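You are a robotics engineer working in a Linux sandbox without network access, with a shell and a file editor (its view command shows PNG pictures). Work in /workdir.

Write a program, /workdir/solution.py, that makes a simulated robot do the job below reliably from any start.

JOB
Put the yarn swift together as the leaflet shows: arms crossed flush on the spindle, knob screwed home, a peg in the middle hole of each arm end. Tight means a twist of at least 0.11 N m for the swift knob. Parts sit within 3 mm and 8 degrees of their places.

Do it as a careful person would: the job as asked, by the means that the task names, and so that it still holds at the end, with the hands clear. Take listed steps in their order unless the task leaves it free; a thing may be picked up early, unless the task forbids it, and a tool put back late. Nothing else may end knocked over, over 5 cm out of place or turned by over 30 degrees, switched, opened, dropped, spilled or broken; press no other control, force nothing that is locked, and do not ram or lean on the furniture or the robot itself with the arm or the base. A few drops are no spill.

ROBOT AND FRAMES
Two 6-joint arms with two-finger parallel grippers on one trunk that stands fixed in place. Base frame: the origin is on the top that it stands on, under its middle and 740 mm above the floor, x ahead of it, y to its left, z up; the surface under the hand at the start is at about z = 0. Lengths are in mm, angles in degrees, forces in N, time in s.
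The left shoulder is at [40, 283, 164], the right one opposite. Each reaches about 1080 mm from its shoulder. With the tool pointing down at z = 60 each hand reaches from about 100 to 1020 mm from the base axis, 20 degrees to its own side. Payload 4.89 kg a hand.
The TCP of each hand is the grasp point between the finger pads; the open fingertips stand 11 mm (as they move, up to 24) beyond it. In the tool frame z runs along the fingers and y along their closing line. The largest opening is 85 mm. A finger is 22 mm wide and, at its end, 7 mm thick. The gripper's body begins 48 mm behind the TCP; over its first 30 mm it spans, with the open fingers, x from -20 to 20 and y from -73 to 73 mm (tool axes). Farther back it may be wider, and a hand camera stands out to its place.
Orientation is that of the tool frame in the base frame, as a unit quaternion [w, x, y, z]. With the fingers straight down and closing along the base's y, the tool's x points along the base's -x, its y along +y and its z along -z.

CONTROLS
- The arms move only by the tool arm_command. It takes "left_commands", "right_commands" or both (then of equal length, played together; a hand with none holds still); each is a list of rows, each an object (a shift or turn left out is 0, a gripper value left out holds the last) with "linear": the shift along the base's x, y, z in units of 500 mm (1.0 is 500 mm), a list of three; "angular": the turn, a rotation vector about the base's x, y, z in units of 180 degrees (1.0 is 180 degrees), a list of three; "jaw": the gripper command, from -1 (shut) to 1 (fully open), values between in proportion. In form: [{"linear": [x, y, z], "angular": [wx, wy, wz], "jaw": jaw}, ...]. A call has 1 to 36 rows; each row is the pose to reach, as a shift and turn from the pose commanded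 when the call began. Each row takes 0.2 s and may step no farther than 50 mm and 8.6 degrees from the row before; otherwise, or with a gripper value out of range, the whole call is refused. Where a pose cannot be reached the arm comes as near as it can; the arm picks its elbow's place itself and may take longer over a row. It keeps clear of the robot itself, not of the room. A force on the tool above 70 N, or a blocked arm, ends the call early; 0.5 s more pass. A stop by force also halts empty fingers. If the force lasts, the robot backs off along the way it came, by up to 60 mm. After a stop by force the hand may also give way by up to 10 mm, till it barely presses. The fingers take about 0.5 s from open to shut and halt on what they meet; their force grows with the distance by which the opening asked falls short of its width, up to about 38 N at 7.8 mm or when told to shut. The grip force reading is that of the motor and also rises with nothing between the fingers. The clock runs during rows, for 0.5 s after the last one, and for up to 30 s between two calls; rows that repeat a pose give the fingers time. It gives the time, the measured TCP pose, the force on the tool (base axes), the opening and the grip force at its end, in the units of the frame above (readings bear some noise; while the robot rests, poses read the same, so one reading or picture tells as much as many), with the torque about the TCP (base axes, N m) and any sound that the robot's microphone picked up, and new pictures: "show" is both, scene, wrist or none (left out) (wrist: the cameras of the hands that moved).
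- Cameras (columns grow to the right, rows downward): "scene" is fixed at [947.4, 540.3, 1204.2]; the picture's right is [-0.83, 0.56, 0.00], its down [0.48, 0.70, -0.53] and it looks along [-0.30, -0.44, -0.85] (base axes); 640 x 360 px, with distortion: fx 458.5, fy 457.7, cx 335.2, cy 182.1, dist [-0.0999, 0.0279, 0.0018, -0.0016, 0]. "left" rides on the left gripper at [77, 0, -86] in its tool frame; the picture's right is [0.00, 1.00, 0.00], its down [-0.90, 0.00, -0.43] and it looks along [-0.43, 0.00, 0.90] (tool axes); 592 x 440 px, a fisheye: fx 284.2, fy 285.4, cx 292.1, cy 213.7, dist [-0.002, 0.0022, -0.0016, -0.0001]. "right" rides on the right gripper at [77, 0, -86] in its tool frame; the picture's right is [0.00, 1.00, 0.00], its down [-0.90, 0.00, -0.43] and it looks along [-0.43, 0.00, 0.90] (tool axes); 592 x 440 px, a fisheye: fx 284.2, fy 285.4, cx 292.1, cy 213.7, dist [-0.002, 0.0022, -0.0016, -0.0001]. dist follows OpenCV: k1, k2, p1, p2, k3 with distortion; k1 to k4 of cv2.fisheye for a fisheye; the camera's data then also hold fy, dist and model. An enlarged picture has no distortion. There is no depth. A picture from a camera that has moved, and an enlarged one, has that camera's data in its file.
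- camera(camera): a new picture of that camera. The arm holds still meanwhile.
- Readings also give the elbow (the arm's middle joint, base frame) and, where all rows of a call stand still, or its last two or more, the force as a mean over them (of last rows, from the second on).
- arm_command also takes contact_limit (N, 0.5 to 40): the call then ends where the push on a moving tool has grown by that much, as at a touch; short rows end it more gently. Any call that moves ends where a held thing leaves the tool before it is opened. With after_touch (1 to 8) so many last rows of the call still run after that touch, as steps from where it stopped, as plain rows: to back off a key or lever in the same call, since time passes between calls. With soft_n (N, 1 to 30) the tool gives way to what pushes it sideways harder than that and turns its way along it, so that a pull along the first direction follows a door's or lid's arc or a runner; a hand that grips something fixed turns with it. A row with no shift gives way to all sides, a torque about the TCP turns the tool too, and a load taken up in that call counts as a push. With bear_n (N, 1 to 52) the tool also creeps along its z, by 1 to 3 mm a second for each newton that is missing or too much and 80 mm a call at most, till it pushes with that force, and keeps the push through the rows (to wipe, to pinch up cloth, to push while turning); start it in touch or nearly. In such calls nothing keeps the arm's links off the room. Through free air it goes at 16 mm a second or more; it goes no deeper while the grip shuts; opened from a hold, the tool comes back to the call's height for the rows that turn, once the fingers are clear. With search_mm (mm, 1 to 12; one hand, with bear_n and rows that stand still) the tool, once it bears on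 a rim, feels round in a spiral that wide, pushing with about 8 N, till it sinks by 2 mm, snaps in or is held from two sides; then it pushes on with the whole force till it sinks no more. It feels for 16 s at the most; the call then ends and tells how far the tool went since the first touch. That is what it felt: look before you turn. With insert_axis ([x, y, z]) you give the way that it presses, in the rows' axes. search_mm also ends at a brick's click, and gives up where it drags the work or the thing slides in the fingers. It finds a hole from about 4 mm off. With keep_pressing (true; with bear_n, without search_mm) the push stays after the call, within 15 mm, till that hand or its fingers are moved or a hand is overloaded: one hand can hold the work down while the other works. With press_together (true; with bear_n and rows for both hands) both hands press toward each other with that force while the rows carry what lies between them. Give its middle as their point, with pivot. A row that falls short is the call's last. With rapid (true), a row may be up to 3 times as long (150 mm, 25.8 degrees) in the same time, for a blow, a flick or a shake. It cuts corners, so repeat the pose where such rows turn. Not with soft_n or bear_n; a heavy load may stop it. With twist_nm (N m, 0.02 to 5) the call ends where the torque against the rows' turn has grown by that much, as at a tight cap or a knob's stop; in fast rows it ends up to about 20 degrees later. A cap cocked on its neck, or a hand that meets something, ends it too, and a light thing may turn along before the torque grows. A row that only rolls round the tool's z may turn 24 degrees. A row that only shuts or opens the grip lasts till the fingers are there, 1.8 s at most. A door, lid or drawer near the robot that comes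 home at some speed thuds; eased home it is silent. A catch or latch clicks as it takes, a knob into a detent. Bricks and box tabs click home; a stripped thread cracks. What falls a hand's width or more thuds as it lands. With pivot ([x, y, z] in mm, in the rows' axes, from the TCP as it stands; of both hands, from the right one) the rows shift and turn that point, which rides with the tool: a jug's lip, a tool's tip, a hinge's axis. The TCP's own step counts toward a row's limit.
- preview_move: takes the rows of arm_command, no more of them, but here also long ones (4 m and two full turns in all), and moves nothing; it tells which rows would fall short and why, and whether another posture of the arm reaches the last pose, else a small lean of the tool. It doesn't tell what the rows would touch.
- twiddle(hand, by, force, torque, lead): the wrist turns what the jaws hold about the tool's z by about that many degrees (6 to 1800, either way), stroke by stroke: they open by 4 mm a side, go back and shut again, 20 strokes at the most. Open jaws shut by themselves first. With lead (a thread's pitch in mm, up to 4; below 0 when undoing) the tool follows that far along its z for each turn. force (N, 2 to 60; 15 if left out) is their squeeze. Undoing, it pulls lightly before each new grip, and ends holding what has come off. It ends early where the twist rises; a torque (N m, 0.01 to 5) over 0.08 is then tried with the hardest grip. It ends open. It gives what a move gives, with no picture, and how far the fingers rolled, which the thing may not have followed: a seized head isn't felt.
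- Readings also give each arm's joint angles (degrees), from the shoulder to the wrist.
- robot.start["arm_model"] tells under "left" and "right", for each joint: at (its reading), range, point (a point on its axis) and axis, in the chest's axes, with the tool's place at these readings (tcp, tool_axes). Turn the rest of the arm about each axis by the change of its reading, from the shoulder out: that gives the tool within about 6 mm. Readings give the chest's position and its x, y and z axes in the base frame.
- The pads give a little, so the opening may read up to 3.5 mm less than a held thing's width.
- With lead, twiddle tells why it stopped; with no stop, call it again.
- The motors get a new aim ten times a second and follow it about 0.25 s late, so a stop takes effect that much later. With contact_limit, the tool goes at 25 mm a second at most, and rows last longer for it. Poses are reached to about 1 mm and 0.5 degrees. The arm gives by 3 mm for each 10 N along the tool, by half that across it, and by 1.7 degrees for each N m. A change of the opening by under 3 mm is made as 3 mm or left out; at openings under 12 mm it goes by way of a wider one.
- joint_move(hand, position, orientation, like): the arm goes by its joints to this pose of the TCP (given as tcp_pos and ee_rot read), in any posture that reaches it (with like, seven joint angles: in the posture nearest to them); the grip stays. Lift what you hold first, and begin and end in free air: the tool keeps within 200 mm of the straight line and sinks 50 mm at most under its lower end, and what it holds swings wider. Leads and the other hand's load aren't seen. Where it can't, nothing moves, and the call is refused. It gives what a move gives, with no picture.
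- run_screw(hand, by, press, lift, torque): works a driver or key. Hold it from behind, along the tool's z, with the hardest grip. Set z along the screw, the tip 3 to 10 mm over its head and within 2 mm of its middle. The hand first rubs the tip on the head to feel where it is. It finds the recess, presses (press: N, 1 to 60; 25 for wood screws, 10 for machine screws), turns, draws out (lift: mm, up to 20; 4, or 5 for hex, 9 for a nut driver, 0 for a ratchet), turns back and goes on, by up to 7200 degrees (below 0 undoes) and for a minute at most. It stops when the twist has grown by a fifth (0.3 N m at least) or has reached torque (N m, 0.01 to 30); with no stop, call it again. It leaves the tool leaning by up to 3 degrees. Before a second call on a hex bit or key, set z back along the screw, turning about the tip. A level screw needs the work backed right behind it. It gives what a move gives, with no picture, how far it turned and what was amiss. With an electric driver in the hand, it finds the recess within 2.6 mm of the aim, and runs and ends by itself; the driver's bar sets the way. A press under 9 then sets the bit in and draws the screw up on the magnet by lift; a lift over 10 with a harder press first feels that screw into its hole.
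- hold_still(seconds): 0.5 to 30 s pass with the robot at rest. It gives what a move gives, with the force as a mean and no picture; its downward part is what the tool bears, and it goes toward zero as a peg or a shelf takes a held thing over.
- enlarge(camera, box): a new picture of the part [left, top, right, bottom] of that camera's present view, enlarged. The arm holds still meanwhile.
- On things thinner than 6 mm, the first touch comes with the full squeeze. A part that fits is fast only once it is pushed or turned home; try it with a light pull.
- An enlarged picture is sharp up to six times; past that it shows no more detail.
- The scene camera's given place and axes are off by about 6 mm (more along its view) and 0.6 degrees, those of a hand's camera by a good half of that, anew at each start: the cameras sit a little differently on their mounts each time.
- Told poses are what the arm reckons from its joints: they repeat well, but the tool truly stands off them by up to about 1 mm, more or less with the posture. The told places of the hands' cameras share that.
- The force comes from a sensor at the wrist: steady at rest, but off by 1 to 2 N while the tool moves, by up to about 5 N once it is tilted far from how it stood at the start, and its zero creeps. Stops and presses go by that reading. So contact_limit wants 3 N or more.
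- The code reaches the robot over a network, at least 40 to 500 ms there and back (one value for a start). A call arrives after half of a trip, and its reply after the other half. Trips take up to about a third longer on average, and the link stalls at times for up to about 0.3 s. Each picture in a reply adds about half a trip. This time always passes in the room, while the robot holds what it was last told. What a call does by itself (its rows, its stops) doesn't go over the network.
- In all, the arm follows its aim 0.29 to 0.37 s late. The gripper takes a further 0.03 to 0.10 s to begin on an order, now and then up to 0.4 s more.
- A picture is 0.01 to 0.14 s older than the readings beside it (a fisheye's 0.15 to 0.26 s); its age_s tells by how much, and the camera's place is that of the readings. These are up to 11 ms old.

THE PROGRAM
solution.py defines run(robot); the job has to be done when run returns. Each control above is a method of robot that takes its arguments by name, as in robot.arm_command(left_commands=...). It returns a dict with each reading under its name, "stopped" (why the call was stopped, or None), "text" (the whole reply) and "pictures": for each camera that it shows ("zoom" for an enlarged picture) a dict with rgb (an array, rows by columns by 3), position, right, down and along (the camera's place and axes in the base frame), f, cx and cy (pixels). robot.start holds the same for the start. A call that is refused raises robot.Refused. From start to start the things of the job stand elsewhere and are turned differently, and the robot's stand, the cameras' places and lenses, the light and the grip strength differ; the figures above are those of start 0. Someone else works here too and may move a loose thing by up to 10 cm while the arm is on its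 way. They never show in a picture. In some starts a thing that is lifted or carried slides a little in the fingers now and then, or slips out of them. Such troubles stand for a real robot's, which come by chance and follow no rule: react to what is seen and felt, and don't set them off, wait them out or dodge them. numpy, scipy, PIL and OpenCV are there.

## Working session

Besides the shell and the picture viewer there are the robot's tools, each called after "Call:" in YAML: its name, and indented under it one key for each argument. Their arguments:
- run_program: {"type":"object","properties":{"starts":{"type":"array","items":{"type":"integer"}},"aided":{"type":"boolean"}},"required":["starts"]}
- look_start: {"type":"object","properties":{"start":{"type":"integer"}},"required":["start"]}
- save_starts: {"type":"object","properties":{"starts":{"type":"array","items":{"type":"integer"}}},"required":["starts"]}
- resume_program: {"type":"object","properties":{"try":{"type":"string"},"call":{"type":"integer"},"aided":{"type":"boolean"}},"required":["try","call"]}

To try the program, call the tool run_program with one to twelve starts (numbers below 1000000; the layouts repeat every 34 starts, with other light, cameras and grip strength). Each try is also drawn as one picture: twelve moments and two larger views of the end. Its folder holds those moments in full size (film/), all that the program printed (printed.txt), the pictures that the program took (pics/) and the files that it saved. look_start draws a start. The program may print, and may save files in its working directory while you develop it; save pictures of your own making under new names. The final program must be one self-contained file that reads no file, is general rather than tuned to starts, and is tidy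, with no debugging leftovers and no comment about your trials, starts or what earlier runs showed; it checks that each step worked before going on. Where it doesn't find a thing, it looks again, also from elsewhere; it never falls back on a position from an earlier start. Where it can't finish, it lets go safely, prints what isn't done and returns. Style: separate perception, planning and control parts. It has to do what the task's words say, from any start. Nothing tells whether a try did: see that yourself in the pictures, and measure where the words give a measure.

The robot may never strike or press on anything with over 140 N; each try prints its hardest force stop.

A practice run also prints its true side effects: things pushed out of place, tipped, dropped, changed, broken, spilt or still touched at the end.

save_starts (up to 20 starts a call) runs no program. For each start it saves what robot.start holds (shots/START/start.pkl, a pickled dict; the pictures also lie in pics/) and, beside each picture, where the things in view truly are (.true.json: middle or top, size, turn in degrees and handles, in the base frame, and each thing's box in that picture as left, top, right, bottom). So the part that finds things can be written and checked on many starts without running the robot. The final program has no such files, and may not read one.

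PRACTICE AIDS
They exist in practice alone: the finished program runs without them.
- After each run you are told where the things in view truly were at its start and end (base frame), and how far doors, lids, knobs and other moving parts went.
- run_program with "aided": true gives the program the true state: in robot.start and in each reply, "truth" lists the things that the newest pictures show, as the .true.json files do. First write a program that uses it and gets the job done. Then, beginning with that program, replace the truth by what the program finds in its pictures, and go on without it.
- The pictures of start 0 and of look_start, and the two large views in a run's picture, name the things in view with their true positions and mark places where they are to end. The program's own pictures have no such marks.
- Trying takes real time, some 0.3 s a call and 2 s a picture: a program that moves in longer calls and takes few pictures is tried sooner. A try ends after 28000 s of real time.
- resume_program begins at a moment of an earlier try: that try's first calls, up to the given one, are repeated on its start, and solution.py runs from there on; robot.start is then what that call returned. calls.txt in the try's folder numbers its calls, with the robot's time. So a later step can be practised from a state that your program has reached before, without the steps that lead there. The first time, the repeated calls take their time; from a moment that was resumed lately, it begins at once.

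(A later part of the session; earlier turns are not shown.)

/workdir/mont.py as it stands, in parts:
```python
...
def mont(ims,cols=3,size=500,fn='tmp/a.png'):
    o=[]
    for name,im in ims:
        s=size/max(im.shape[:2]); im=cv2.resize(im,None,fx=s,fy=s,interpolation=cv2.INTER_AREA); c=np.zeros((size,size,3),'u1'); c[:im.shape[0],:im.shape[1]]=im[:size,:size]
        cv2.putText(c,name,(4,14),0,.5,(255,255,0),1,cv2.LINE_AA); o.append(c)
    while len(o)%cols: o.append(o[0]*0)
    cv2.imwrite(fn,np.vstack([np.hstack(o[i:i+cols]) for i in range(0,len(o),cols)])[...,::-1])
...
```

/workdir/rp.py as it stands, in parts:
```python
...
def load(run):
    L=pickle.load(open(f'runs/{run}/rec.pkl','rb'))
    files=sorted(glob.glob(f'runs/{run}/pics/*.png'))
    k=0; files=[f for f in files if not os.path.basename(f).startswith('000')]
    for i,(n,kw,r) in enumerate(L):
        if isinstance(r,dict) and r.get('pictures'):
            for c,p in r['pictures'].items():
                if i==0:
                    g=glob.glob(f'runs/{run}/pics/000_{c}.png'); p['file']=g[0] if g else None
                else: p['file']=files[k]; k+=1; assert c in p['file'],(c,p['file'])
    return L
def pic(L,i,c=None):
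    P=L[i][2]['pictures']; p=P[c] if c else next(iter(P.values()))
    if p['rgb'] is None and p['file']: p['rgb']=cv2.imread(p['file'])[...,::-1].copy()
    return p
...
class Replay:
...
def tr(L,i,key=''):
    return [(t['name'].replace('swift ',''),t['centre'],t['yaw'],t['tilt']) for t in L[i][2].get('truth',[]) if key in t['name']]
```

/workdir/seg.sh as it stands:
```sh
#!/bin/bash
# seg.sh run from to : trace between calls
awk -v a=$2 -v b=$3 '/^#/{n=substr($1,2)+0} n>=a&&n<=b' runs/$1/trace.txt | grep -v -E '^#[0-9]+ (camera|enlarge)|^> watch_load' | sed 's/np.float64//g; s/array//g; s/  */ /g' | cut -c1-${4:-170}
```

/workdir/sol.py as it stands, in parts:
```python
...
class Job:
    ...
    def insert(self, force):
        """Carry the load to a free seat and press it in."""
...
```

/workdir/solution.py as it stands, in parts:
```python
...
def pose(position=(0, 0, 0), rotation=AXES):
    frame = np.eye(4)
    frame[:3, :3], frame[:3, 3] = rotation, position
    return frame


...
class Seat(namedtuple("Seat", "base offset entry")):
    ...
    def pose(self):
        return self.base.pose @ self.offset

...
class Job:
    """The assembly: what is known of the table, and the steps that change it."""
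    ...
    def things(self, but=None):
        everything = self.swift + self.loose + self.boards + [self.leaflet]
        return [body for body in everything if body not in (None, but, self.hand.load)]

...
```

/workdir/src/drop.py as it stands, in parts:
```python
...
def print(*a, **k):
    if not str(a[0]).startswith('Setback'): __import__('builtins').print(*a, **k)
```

```bash
cd /workdir && sed -i "s|files=sorted(glob.glob(f'runs/{run}/pics/\*.png'))|files=sorted(glob.glob(f'runs/{run}/pics/*.png'),key=lambda f:int(os.path.basename(f).split('_')[0]))|" rp.py && cat > tmp/q2.py <<'E'
import sys; sys.path.insert(0,'.')
from rp import *
L=load('020_start9')
for i in (150,156,160,161,162,163,165,169,171,181,219,228,246,255,273,283): print(i,tr(L,i,'dark'))
L1=load('020_start1')
for i in (610,612,613,614,616): print(i,tr(L1,i,'peg')[:4])
mont([(str(i),pic(L,i)['rgb']) for i in (165,167,169,171,181)]+[('s1 614',pic(L1,614)['rgb'])],3,450)
E
python3 tmp/q2.py; ./seg.sh 020_start9 154 163 200 | grep -v '^>' | grep -v standx
```

```text
150 [('dark arm', [535.0, -256.0, 20.0], 127.0, 176)]
156 [('dark arm', [460.0, -480.0, 50.0], 120.0, 111)]
160 [('dark arm', [461.0, -479.0, 35.0], 120.0, 111)]
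161 [('dark arm', [461.0, -479.0, 34.0], 120.0, 111)]
162 [('dark arm', [457.0, -482.0, 32.0], 120.0, 92)]
163 [('dark arm', [452.0, -484.0, 32.0], 117.0, 90)]
165 [('dark arm', [452.0, -484.0, 32.0], 117.0, 90)]
169 [('dark arm', [452.0, -484.0, 32.0], 117.0, 90)]
171 [('dark arm', [452.0, -484.0, 32.0], 117.0, 90)]
181 [('dark arm', [452.0, -484.0, 32.0], 117.0, 90)]
219 [('dark arm', [452.0, -485.0, 54.0], 118.0, 89)]
228 [('dark arm', [451.0, -459.0, 27.0], 169.0, 180)]
246 [('dark arm', [452.0, -458.0, 49.0], 168.0, 180)]
255 [('dark arm', [366.0, -465.0, 32.0], 47.0, 90)]
273 [('dark arm', [366.0, -465.0, 54.0], 47.0, 90)]
283 [('dark arm', [424.0, -453.0, 27.0], 150.0, 0)]
610 [('peg', [389.0, -159.0, 9.0], -15.0, 89), ('peg', [513.0, -184.0, 87.0], 93.0, 1), ('peg', [662.0, -71.0, 87.0], 21.0, 2), ('peg', [478.0, 282.0, 55.0], 91.0, 0)]
612 [('peg', [389.0, -159.0, 9.0], -15.0, 89), ('peg', [513.0, -184.0, 87.0], 93.0, 1), ('peg', [662.0, -71.0, 87.0], 21.0, 2), ('peg', [478.0, 282.0, 55.0], 91.0, 0)]
613 [('peg', [448.0, -231.0, 9.0], 83.0, 89), ('peg', [513.0, -184.0, 87.0], 93.0, 1), ('peg', [662.0, -71.0, 87.0], 21.0, 2), ('peg', [478.0, 282.0, 55.0], 91.0, 0)]
614 [('peg', [448.0, -231.0, 9.0], 83.0, 89), ('peg', [513.0, -184.0, 87.0], 93.0, 1), ('peg', [662.0, -71.0, 87.0], 21.0, 2), ('peg', [478.0, 282.0, 55.0], 91.0, 0)]
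616 [('peg', [448.0, -231.0, 9.0], 83.0, 89), ('peg', [513.0, -184.0, 87.0], 93.0, 1), ('peg', [662.0, -71.0, 87.0], 21.0, 2), ('peg', [478.0, 282.0, 55.0], 91.0, 0)]
 fit: dark armx1 [ 534.8 -255.07 42.04] h-52.9 t[174.4 -19.8] o0.98 e0.84 n438
 watch_load: [-75.25 -0.17 -18.33] h-0.2 t[179.2 -15.7]
 plan_rest: [ 482.8 -553.7 41.3] [([ 34., -60., 0.]), (-60.0)]
#156 t319.2 r n20 [482.5, -554.2, 57.1] j6=-28.5 F[-0.01, 2.21, -5.43] T[0.07, -0.46, -0.27] w28.1 g40.5 
#157 t321.5 r n7 [482.9, -553.3, 44.5] j6=-28.1 F[-0.08, 2.35, -5.2] T[0.04, -0.41, -0.27] w28.1 g40.9 
#158 t323.0 r n3 [482.8, -553.6, 43.4] j6=-28.1 F[-0.19, 2.26, -5.28] T[0.06, -0.44, -0.26] w28.1 g41.6 
#159 t324.5 r n3 [482.9, -553.6, 42.5] j6=-28.1 F[-0.14, 2.31, -5.16] T[0.05, -0.43, -0.29] w28.1 g40.8 
#160 t325.9 r n3 [482.9, -553.6, 42.5] j6=-28.1 F[-0.11, 2.37, -5.17] T[0.06, -0.43, -0.26] w28.1 g40.4 
#161 t327.4 r n3 [483.0, -553.4, 41.2] j6=-28.3 F[-0.48, 2.16, -4.32] T[0.32, -0.3, -0.28] w28.1 g40.7 
#162 t329.1 r n3 [483.0, -553.4, 41.1] j6=-28.8 F[-0.46, 2.35, -4.33] T[0.13, -0.43, -0.3] w39.5 g0.2 
#163 t332.0 r n10 [445.9, -574.0, 57.4] j6=-44.2 F[-0.4, 2.57, -4.53] T[0.16, -0.44, -0.3] w39.5 g0.0 
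```

View /workdir/tmp/a.png

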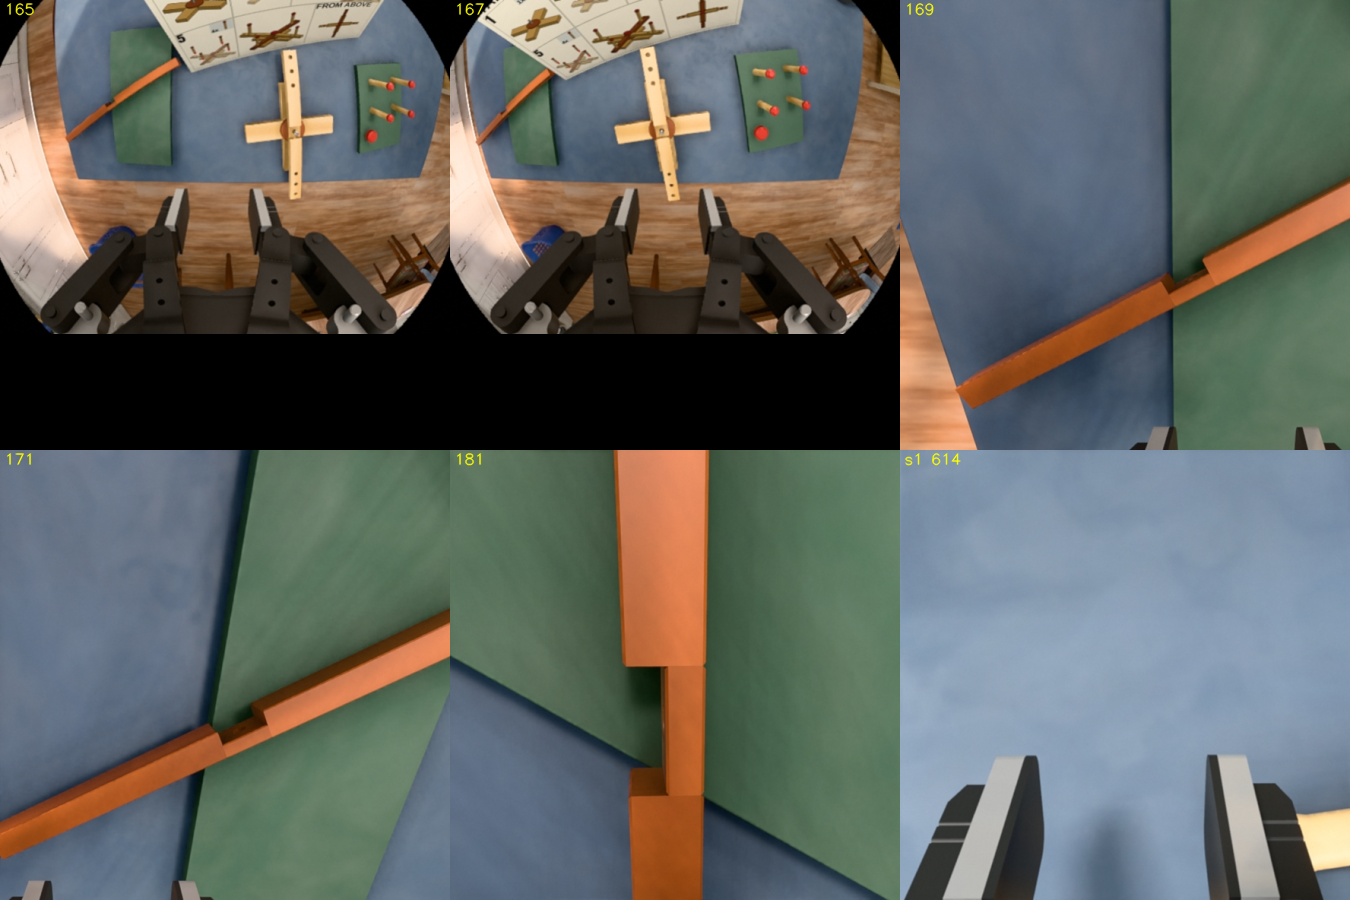

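```bash
cd /workdir && cat > cases.py <<'E'
"""python3 cases.py RUN : replay a run with its own solution.py and store the perception cases"""
import sys, importlib.util, pickle, numpy as np
from rp import load, Replay, Stop
run=sys.argv[1]
spec=importlib.util.spec_from_file_location('m',f'runs/{run}/solution.py'); m=importlib.util.module_from_spec(spec); spec.loader.exec_module(m)
L=load(run); R=Replay(L,10**6); out=[]
def pb(b): return (b.shape.name,b.pose.copy(),[(k.centre,k.half) for k in b.shape.blocks] if b.shape.name in('board','gripper') else None)
def pv(v): return (dict(v.picture,rgb=None),v.pose,[pb(b) for b in v.riders])
job=[None]
_s=m.Job.survey
def survey(self,hand,lookouts):
    job[0]=self; before=[pb(b) for b in self.swift]
    _s(self,hand,lookouts)
    out.append(dict(kind='survey',call=R.i,views=[pv(v) for v in self.chart.views],before=before,things=[pb(b) for b in self.things()],load=self.hand.load and pb(self.hand.load),truth=L[R.i][2]['truth']+L[R.i-2][2].get('truth',[])))
m.Job.survey=survey
_i=m.identify
def identify(part,views,*a):
    c=dict(kind='identify',call=R.i,part=pb(part),views=[pv(v) for v in views],chart=[pv(v) for v in job[0].chart.views],around=[pb(b) for b in job[0].things(but=part)],placed=len(job[0].placed),truth=L[R.i][2]['truth'])
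    r=_i(part,views,*a); c.update(ok=r,result=part.pose.copy()); out.append(c)
    for e in L[:max(0,R.i-12)]:
        if isinstance(e[2],dict):
            for p in (e[2].get('pictures') or {}).values():
                if e is not L[0]: p['rgb']=None
    return r
m.identify=identify
try: m.run(R)
except Stop: pass
pickle.dump(out,open(f'runs/{run}/cases.pkl','wb')); print(run,R.i,len(L),len(out))
E
(for r in 020_start9 020_start15 020_start27; do OMP_NUM_THREADS=1 python3 cases.py $r; done > tmp/c1.txt 2>&1 &) ; (for r in 020_start30 020_start13 020_start1; do OMP_NUM_THREADS=1 python3 cases.py $r; done > tmp/c2.txt 2>&1 &) ; sleep 5; ./seg.sh 020_start13 178 210 180 | grep -v '^>' | grep -v 'standx\|pale armx' | cut -c1-175; ./seg.sh 020_start13 884 893 180 | grep -v '^>' | grep -v 'standx\|pale armx'
```

```text
#178 t374.4 r n7 [484.2, -361.9, 205.7] j6=-10.4 F[-0.23, -0.94, -0.58] T[0.03, -0.03, -0.01] w29.2 g0.1 
 fit: dark armx1 [ 459.95 -305.62 27.81] h-15.8 t[-0. -0.] o0.90 e0.89 n802
 best: dark arm [ 459.95 -305.62 27.82] h-15.8 t[-0.6 0.2] o0.88 e0.90 n801
 plan_grasp: right [ 489.8 -313.9 46.4] [([-1., 0., 0.]), (-16.0)] direct True
#180 t378.1 r n7 [489.8, -312.7, 106.2] j6=12.6 F[0.24, -0.17, -0.83] T[0.05, -0.06, 0.01] w43.9 g0.1 
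 fit: dark armx1 [ 459.88 -305.3 28.01] h-15.8 t[-0.5 0.2] o0.97 e0.93 n215
#182 t380.6 r n3 [489.9, -313.1, 94.3] j6=12.6 F[-0.14, -0.35, -0.57] T[0.03, -0.04, 0.0] w43.9 g0.0 
#183 t383.9 r n11 [490.4, -314.0, 49.7] j6=12.7 F[-0.44, -0.39, -0.72] T[0.07, -0.09, 0.0] w43.9 g0.1 
 fit: dark armx1 [ 459.56 -305.12 27.99] h-15.8 t[-0.5 0.2] o0.97 e0.92 n207
#185 t386.4 r n3 [489.2, -313.4, 46.9] j6=12.0 F[-0.12, -0.07, -0.21] T[0.01, -0.03, 0.01] w43.9 g0.1 
#186 t388.3 r n3 [489.1, -313.4, 47.0] j6=12.0 F[-0.56, -0.04, 0.4] T[0.02, -0.13, -0.02] w28.1 g32.5 
#187 t390.4 r n7 [489.1, -313.4, 68.0] j6=12.0 F[-0.51, -0.45, -0.96] T[0.08, -0.06, -0.02] w0.0 g25.0 ['stopped in row 7 (right hand): the held thing left the tool; ']
! lift: the dark arm slipped out of the fingers
! mount: the dark arm slipped out of the fingers
#188 t392.4 r n3 [489.2, -313.4, 68.0] j6=12.0 F[-0.35, -0.43, -1.1] T[0.06, -0.04, -0.02] w10.8 g0.0 
#189 t395.1 r n8 [489.3, -313.4, 112.9] j6=12.0 F[-0.76, -0.3, -0.95] T[0.03, -0.11, -0.01] w10.8 g0.1 
#190 t398.7 r n12 [464.2, -234.8, 400.3] j6=7.2 F[-0.64, 0.0, -0.44] T[0.0, -0.02, -0.01] w10.8 g0.1 
#192 t402.2 r n9 [465.4, -49.7, 400.1] j6=28.1 F[-0.3, 0.35, -0.38] T[0.03, -0.06, 0.0] w10.8 g0.1 
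 fit: dark armx1 [ 459.45 -307.64 28.13] h-15.8 t[0.1 0.2] o0.94 e0.99 n1160
 survey: stand [498 -96 0]; pale arm [498 -96 41]; dark arm [ 459 -308 28]; knob [611 329 15]; peg [429 292 4]; peg [501 302 9]; peg [446 212 6]; peg [516 223 11]; board [509 
#194 t408.0 r n12 [485.0, -252.6, 204.9] j6=4.6 F[0.05, -0.62, -0.81] T[0.06, 0.0, 0.02] w10.8 g0.0 
#196 t411.2 r n7 [484.3, -362.5, 205.1] j6=-10.7 F[-0.39, -0.86, -0.74] T[0.01, -0.02, 0.0] w10.8 g0.0 
 fit: dark armx1 [ 460.47 -306.64 26.81] h-15.7 t[-0. -0.1] o0.91 e0.93 n770
 best: dark arm [ 460.47 -306.64 26.87] h-15.8 t[-0.9 0.1] o0.90 e0.92 n771
 plan_grasp: right [ 490.3 -314.8 45.5] [([-1., 0., 0.]), (-16.0)] direct True
#198 t415.0 r n7 [490.1, -314.1, 105.3] j6=12.8 F[0.51, -0.11, -1.1] T[0.05, 0.01, 0.01] w43.9 g0.1 
 fit: dark armx1 [ 460.44 -306.5 27.08] h-15.7 t[-0.8 0.2] o0.95 e0.94 n213
#200 t417.5 r n3 [490.2, -314.5, 94.1] j6=12.1 F[-0.1, -0.44, -0.93] T[0.06, -0.02, 0.0] w43.9 g0.0 
#201 t421.0 r n12 [490.9, -314.2, 47.6] j6=12.3 F[-0.17, -0.31, -0.72] T[0.04, -0.05, 0.01] w43.9 g0.1 
 fit: dark armx1 [ 460.42 -306.53 27.38] h-15.8 t[-0.9 0.2] o0.95 e0.90 n209
#203 t423.4 r n3 [490.2, -314.7, 46.9] j6=12.2 F[-0.36, -0.35, -0.62] T[0.04, -0.06, 0.01] w43.9 g0.0 
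#204 t425.6 r n3 [490.2, -314.7, 46.9] j6=12.2 F[-0.54, -0.17, 0.18] T[0.0, -0.11, 0.0] w28.1 g32.3 
#205 t428.1 r n7 [490.4, -314.2, 68.6] j6=12.3 F[-0.27, -0.42, -1.73] T[0.05, -0.07, -0.01] w28.1 g32.4 
 fit: dark armx1 [ 460.28 -306.33 49.62] h-15.8 t[-0.9 0.1] o0.98 e0.91 n318
 watch_load: [-31.21 -0.24 -18.86] h-0.2 t[0. 0.1]
#208 t433.2 r n18 [509.2, -110.4, 108.1] j6=-26.8 F[-0.1, -0.8, -1.0] T[0.11, -0.02, 0.0] w0.0 g26.3 ['stopped in row 14 (right hand): the held thing left the tool; ']
! insert: the dark arm slipped out of the fingers
! mount: the dark arm slipped out of the fingers
#209 t435.1 r n3 [509.2, -110.3, 108.0] j6=-26.7 F[0.06, -0.86, -0.88] T[0.11, 0.0, 0.0] w10.8 g0.0 
#210 t437.9 r n8 [509.2, -110.2, 153.6] j6=-26.7 F[-0.24, -0.38, -0.68] T[0.06, -0.02, -0.02] w10.8 g0.1 
 best: peg [505.08 117.88 6.41] h-29.1 t[ 76.2 -44.3] o0.98 e0.89 n478
 plan_grasp: right [463.2 45.9 27.6] [([ 30., -18., 0.]), (-120.0)] direct True
#885 t2020.6 r n23 [445.6, 15.8, 77.5] j6=152.7 F[0.11, 3.14, -1.8] T[-0.27, -0.05, -0.1] w29.5 g0.1 
 fit: pegx1 [504.92 117.61 6.4 ] h-29.1 t[ 76.6 -44.3] o0.98 e0.87 n243
#887 t2023.1 r n3 [449.8, 21.6, 66.3] j6=153.2 F[0.01, 3.19, -1.72] T[-0.27, -0.06, -0.09] w29.5 g0.1 
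#888 t2026.4 r n11 [462.6, 44.1, 30.0] j6=154.1 F[-0.31, 3.05, -1.66] T[-0.25, -0.13, -0.11] w29.5 g0.0 
 fit: pegx1 [505.3 117.74 6.49] h-29.1 t[ 76.2 -44.3] o0.96 e0.88 n174
#890 t2028.8 r n3 [463.8, 45.7, 26.8] j6=154.2 F[-0.28, 2.87, -1.66] T[-0.22, -0.12, -0.1] w29.5 g0.0 
#891 t2030.7 r n3 [463.8, 45.8, 27.8] j6=154.8 F[0.4, 3.29, 0.31] T[-0.27, -0.12, -0.12] w13.7 g32.5 
#892 t2032.9 r n7 [456.9, 35.1, 44.5] j6=154.1 F[0.05, 3.19, -2.33] T[-0.21, -0.1, -0.12] w0.0 g26.9 ['stopped in row 7 (right hand): the held thing left the tool; ']
! lift: the peg slipped out of the fingers
! mount: the peg slipped out of the fingers
#893 t2034.8 r n3 [457.0, 35.1, 44.6] j6=154.1 F[-0.02, 3.31, -2.41] T[-0.23, -0.12, -0.12] w10.8 g0.2 
```

```bash
cd /workdir && ./seg.sh 020_start9 780 800 180 | grep -v '^>' | grep -v 'standx\|armx' | cut -c1-175; ./seg.sh 020_start9 884 912 180 | grep -v '^>' | grep -v 'standx\|armx' | cut -c1-175;  cat > tmp/q2.py <<'E'
import pickle
L=pickle.load(open('runs/020_start9/rec.pkl','rb'))
def tr(L,i,key=''): return [(t['centre'],t['yaw'],t['tilt']) for t in L[i][2].get('truth',[]) if key in t['name'] and 'board' not in t['name']]
for i in (790,794,901,905): print(i,tr(L,i,'peg'),tr(L,i,'arm'))
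for i in (738,740,741,744,758,760,763,837,839,842,857,859,863,957,959,962,981,983,987): print(i,[t for t in tr(L,i,'peg') if t[2]>5 or 60<t[0][2]<85 or t[0][2]>90],tr(L,i,'stand')[:1])
E
python3 tmp/q2.py; grep -h DROP runs/020_start9/trace.txt | tail -7
```

```text
 fit: pegx1 [653.16 -80.12 68.47] h5.3 t[ 0.4 -0.2] o0.75 e0.90 n112
 watch_load: [-48.67 0.18 -58.37] h94.2 t[ 0.2 54.9]
#782 t1768.5 l n4 [655.4, -57.5, 127.7] j6=-69.1 F[-0.39, 1.22, 1.13] T[0.14, -0.1, 0.05] w14.1 g40.8 
 fit: pegx1 [654.79 -77.46 54.05] h6.5 t[0.2 0.2] o0.77 e0.94 n109
 watch_load: [-48.68 0.15 -58.77] h94.2 t[ 0.2 55. ]
#784 t1773.0 l n16 [655.8, -57.0, 106.2] j6=-69.2 F[-0.24, 1.19, 6.28] T[-0.05, 0.02, -0.01] w13.7 g40.7 
 drive: True miss [ 0.32 -5.3 0.31]
#785 t1774.5 l n3 [655.7, -57.2, 106.4] j6=-69.1 F[0.24, 1.55, 8.98] T[-0.07, -0.03, 0.01] w13.7 g40.8 
#786 t1776.0 l n3 [656.0, -57.2, 107.0] j6=-69.1 F[-0.04, 1.09, 5.46] T[-0.1, -0.07, 0.03] w13.7 g41.0 
#787 t1777.4 l n3 [656.0, -57.1, 107.4] j6=-69.1 F[0.05, 1.15, 2.91] T[0.0, -0.07, 0.01] w13.7 g40.2 
#788 t1779.1 l n3 [655.7, -57.1, 106.1] j6=-69.1 F[-0.11, 1.17, 0.41] T[0.02, -0.07, 0.01] w24.7 g0.2 
#789 t1781.0 l n5 [655.6, -36.9, 120.8] j6=-71.9 F[-0.45, 0.35, -0.04] T[0.07, -0.1, 0.02] w24.7 g0.0 
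 accept: False
! mount: the peg does not sit home
#791 t1783.9 l n8 [657.3, -0.7, 146.3] j6=-77.3 F[-0.55, 0.73, 0.41] T[0.08, -0.11, 0.03] w24.7 g0.0 
#792 t1788.8 l n20 [419.7, 130.0, 330.4] j6=21.9 F[-0.88, -0.37, -0.91] T[0.12, -0.1, -0.04] w24.7 g0.0 
#794 t1791.8 l n9 [559.6, 240.6, 360.3] j6=5.0 F[-0.09, -0.48, -0.41] T[0.11, -0.07, -0.04] w24.7 g0.0 
 survey: stand [519 -69 0]; pale arm [519 -69 41]; dark arm [519 -69 41]; knob [519 -69 51]; peg [437 236 7]; peg [384 140 7]; board [446 197 0]; board [ 452 -415 0]; leaflet 
#796 t1796.2 l n9 [462.3, 290.2, 204.6] j6=-0.5 F[-0.39, -0.35, -0.62] T[0.05, -0.07, -0.02] w24.7 g0.0 
#798 t1798.7 l n7 [462.3, 180.8, 205.0] j6=14.1 F[-0.26, -1.22, -0.97] T[0.09, -0.06, -0.03] w24.7 g0.0 
 best: peg [438.01 237.09 5.32] h-0.0 t[ 0. -0.] o0.95 e0.90 n382
 plan_grasp: left [437.9 237. 104.3] [([ 0., -0., 0.]), (-0.0)] direct True
#800 t1801.6 l n6 [438.0, 236.9, 164.6] j6=7.3 F[-0.14, -0.22, -0.76] T[0.13, -0.04, -0.03] w35.7 g0.1 
#884 t1940.6 l n3 [651.1, -102.5, 154.1] j6=-68.4 F[0.02, 0.25, -0.83] T[-0.09, -0.01, -0.04] w18.6 g40.9 
#885 t1942.1 l n3 [651.2, -102.4, 154.0] j6=-68.4 F[0.11, 0.72, -0.99] T[-0.08, 0.02, -0.04] w18.6 g40.8 
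 fit: pegx1 [ 651.41 -102.54 54.34] h-84.6 t[ 0.2 -0.2] o0.61 e0.93 n165
 watch_load: [ -0.41 -0.38 -99.66] h15.5 t[-0.2 0.5]
#887 t1944.0 l n3 [647.9, -114.9, 154.0] j6=-73.5 F[-0.08, -0.14, -0.45] T[0.02, 0.03, -0.05] w18.6 g41.0 
#888 t1945.5 l n3 [647.5, -115.3, 154.5] j6=-73.4 F[0.38, 0.04, -0.66] T[-0.01, 0.08, -0.04] w18.6 g40.6 
 fit: pegx1 [ 647.28 -116.11 54.6 ] h-90.4 t[-0.1 0.1] o0.60 e0.91 n167
 watch_load: [ -0.41 -0.3 -99.9 ] h15.5 t[-0.3 0.5]
#890 t1947.4 l n3 [641.1, -127.5, 154.7] j6=-78.2 F[-0.12, -0.27, -0.81] T[0.06, -0.02, -0.03] w18.6 g41.5 
#891 t1948.8 l n3 [642.2, -128.0, 154.5] j6=-78.3 F[-0.36, -0.14, -1.02] T[0.02, -0.08, -0.04] w18.6 g41.1 
 fit: pegx1 [ 641.9 -128.81 54.43] h-96.1 t[-0.1 0.1] o0.60 e0.94 n167
 watch_load: [ -0.09 -0.31 -100.08] h15.5 t[-0.2 0.4]
#893 t1950.8 l n3 [635.6, -139.1, 154.5] j6=-83.2 F[-0.35, -0.15, -0.48] T[0.04, -0.05, -0.04] w18.6 g40.5 
#894 t1952.2 l n3 [635.8, -138.9, 154.5] j6=-83.3 F[-0.16, -0.15, -0.82] T[0.06, -0.07, -0.03] w18.6 g40.7 
#895 t1956.3 l n16 [636.9, -140.2, 136.3] j6=-83.2 F[1.22, -1.24, 7.42] T[-0.07, -0.24, -0.03] w18.6 g41.0 
 drive: True miss [ 2.76 -1.85 0.67]
#896 t1957.8 l n3 [636.7, -139.6, 137.0] j6=-83.3 F[0.74, -1.55, 8.71] T[-0.07, -0.27, -0.04] w18.6 g40.9 
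#897 t1959.3 l n3 [636.5, -139.9, 138.1] j6=-83.3 F[1.07, -0.82, 6.57] T[-0.04, -0.12, -0.05] w18.6 g40.8 
#898 t1960.7 l n3 [636.1, -139.6, 139.5] j6=-83.3 F[-0.57, -0.36, 6.54] T[0.04, -0.16, -0.04] w18.6 g40.6 
#899 t1963.0 l n3 [635.8, -139.5, 139.1] j6=-83.3 F[-0.74, -0.07, 0.84] T[-0.01, -0.1, -0.02] w30.0 g0.0 ['heard: thud']
#900 t1964.9 l n5 [635.6, -139.3, 161.6] j6=-83.3 F[-0.22, -0.07, -1.04] T[-0.01, 0.01, -0.04] w30.0 g0.1 ['heard: thud']
 accept: False
! mount: the peg does not sit home
#902 t1967.7 l n8 [635.9, -138.6, 206.4] j6=-83.4 F[-0.62, -0.34, -0.75] T[0.08, -0.09, -0.04] w30.0 g0.1 
#903 t1973.0 l n22 [419.8, 129.7, 329.7] j6=22.2 F[-0.23, -0.03, -0.43] T[0.03, -0.02, -0.04] w30.0 g0.1 
#905 t1976.0 l n9 [559.8, 240.7, 359.9] j6=4.9 F[-0.06, 0.15, -0.41] T[0.0, -0.09, -0.04] w30.0 g0.0 
 survey: stand [519 -69 0]; pale arm [519 -69 41]; dark arm [519 -69 41]; knob [519 -69 51]; peg [ 437 -176 38]; peg [ 628 -157 41]; board [447 197 0]; board [ 453 -415 0]; le
#907 t1981.7 l n14 [652.6, -101.8, 205.3] j6=31.7 F[-0.05, -0.6, -0.41] T[0.0, -0.05, -0.03] w30.0 g0.1 
#909 t1984.3 l n7 [653.0, -212.1, 205.4] j6=38.0 F[-0.43, -0.64, 0.28] T[0.02, -0.04, -0.03] w30.0 g0.1 
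 best: peg [ 621.01 -154.05 38.95] h0.1 t[2.3 4.1] o0.82 e0.77 n401
 plan_grasp: left [ 628. -158. 137.6] [([ 2., 4., -0.]), (-30.0)] direct True
#911 t1988.4 l n9 [632.7, -160.5, 197.4] j6=5.9 F[-0.51, -0.63, -0.86] T[0.11, -0.12, -0.04] w35.3 g0.0 
 fit: pegx1 [ 620.63 -155.06 38.95] h0.5 t[1.6 4.4] o0.97 e0.66 n194
790 [([384.0, 141.0, 55.0], 104.0, 0), ([365.0, 219.0, 55.0], 104.0, 0), ([653.0, -76.0, 87.0], -29.0, 2), ([438.0, 237.0, 55.0], 104.0, 0)] [([520.0, -68.0, 41.0], 176.0, 0), ([520.0, -68.0, 41.0], -94.0, 0)]
794 [([384.0, 141.0, 55.0], 104.0, 0), ([365.0, 219.0, 55.0], 104.0, 0), ([653.0, -76.0, 87.0], -29.0, 2), ([438.0, 237.0, 55.0], 104.0, 0)] [([520.0, -68.0, 41.0], 176.0, 0), ([520.0, -68.0, 41.0], -94.0, 0)]
901 [([908.0, -99.0, -731.0], 45.0, 89), ([365.0, 219.0, 55.0], 104.0, 0), ([627.0, -154.0, 88.0], -62.0, 5), ([437.0, -174.0, 87.0], 66.0, 2)] [([520.0, -68.0, 41.0], 142.0, 0), ([519.0, -68.0, 41.0], -127.0, 0)]
905 [([908.0, -99.0, -731.0], 45.0, 89), ([365.0, 219.0, 55.0], 104.0, 0), ([627.0, -154.0, 88.0], -62.0, 5), ([437.0, -174.0, 87.0], 66.0, 2)] [([520.0, -68.0, 41.0], 142.0, 0), ([519.0, -68.0, 41.0], -127.0, 0)]
738 [([457.0, 159.0, 77.0], 104.0, 1)] [([520.0, -68.0, 31.0], 8.0, 0)]
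740 [([453.0, 31.0, 9.0], 176.0, 89)] [([520.0, -68.0, 31.0], 8.0, 0)]
741 [([435.0, 33.0, 9.0], -8.0, 89)] [([520.0, -68.0, 31.0], 8.0, 0)]
744 [([435.0, 33.0, 9.0], -8.0, 89)] [([520.0, -68.0, 31.0], 8.0, 0)]
758 [([434.0, 21.0, 27.0], -8.0, 89)] [([520.0, -68.0, 31.0], 8.0, 0)]
760 [([434.0, 27.0, 9.0], -8.0, 89)] [([520.0, -68.0, 31.0], 8.0, 0)]
763 [([434.0, 27.0, 9.0], -8.0, 89)] [([520.0, -68.0, 31.0], 8.0, 0)]
837 [([384.0, 141.0, 77.0], 104.0, 1)] [([520.0, -68.0, 31.0], 8.0, 0)]
839 [] [([520.0, -68.0, 31.0], 8.0, 0)]
842 [] [([520.0, -68.0, 31.0], 8.0, 0)]
857 [([384.0, 141.0, 77.0], 143.0, 0)] [([520.0, -68.0, 31.0], 8.0, 0)]
859 [] [([520.0, -68.0, 31.0], 8.0, 0)]
863 [] [([520.0, -68.0, 31.0], 8.0, 0)]
957 [([908.0, -99.0, -731.0], 45.0, 89), ([366.0, 219.0, 77.0], 104.0, 0)] [([472.0, -31.0, 31.0], 17.0, 0)]
959 [([908.0, -99.0, -731.0], 45.0, 89)] [([472.0, -31.0, 31.0], 17.0, 0)]
962 [([908.0, -99.0, -731.0], 45.0, 89)] [([472.0, -31.0, 31.0], 17.0, 0)]
981 [([908.0, -99.0, -731.0], 45.0, 89), ([365.0, 219.0, 77.0], 101.0, 0)] [([472.0, -31.0, 31.0], 17.0, 0)]
983 [([908.0, -99.0, -731.0], 45.0, 89), ([449.0, 172.0, 27.0], 53.0, 89)] [([472.0, -31.0, 31.0], 17.0, 0)]
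987 [([908.0, -99.0, -731.0], 45.0, 89), ([449.0, 172.0, 27.0], 53.0, 89)] [([472.0, -31.0, 31.0], 17.0, 0)]
DROP knob from [382.   1.  95.]
DROP peg from [457. 160. 118.]
DROP peg from [429. -20.  27.]
DROP peg from [384. 142. 119.]
DROP peg from [384. 142. 118.]
DROP peg from [366. 219. 118.]
DROP peg from [365. 220. 118.]
```

```bash
cd /workdir && ls && wc -l src/*.py && cat build.py && cat tmp/c1.txt tmp/c2.txt | tail -20
```

```text
D.pkl
build.py
cases.py
colstat.py
devlib.py
dv.py
geo.py
geo2.py
geofit.py
kn.py
mont.py
old
pics
rp.py
runs
seg.sh
shots
sm.py
sol.py
solution.py
src
start0
t1.py
t2.py
t3.py
t4.py
t5.py
t6.py
t7.py
tab.py
tmp
  385 src/a_model.py
  486 src/b_see.py
  410 src/c_plan.py
  571 src/d_ctl.py
   27 src/drop.py
   72 src/hook.py
   20 src/probe.py
 1971 total
import sys,glob
src=''.join(open(f).read() for f in sorted(glob.glob('/workdir/src/[a-d]_*.py')))
open('/workdir/sol.py','w').write(src)
if len(sys.argv)>1:
    extra='' if sys.argv[1]=='final' else ''.join(open(f'/workdir/src/{n}.py').read() for n in sys.argv[1].split('+'))
    if len(sys.argv)>2: extra=extra.replace('_LIMIT = 99999','_LIMIT = '+sys.argv[2])
    open('/workdir/solution.py','w').write(src+extra+''.join('\n'+a+'\n' for a in sys.argv[3:]))
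```

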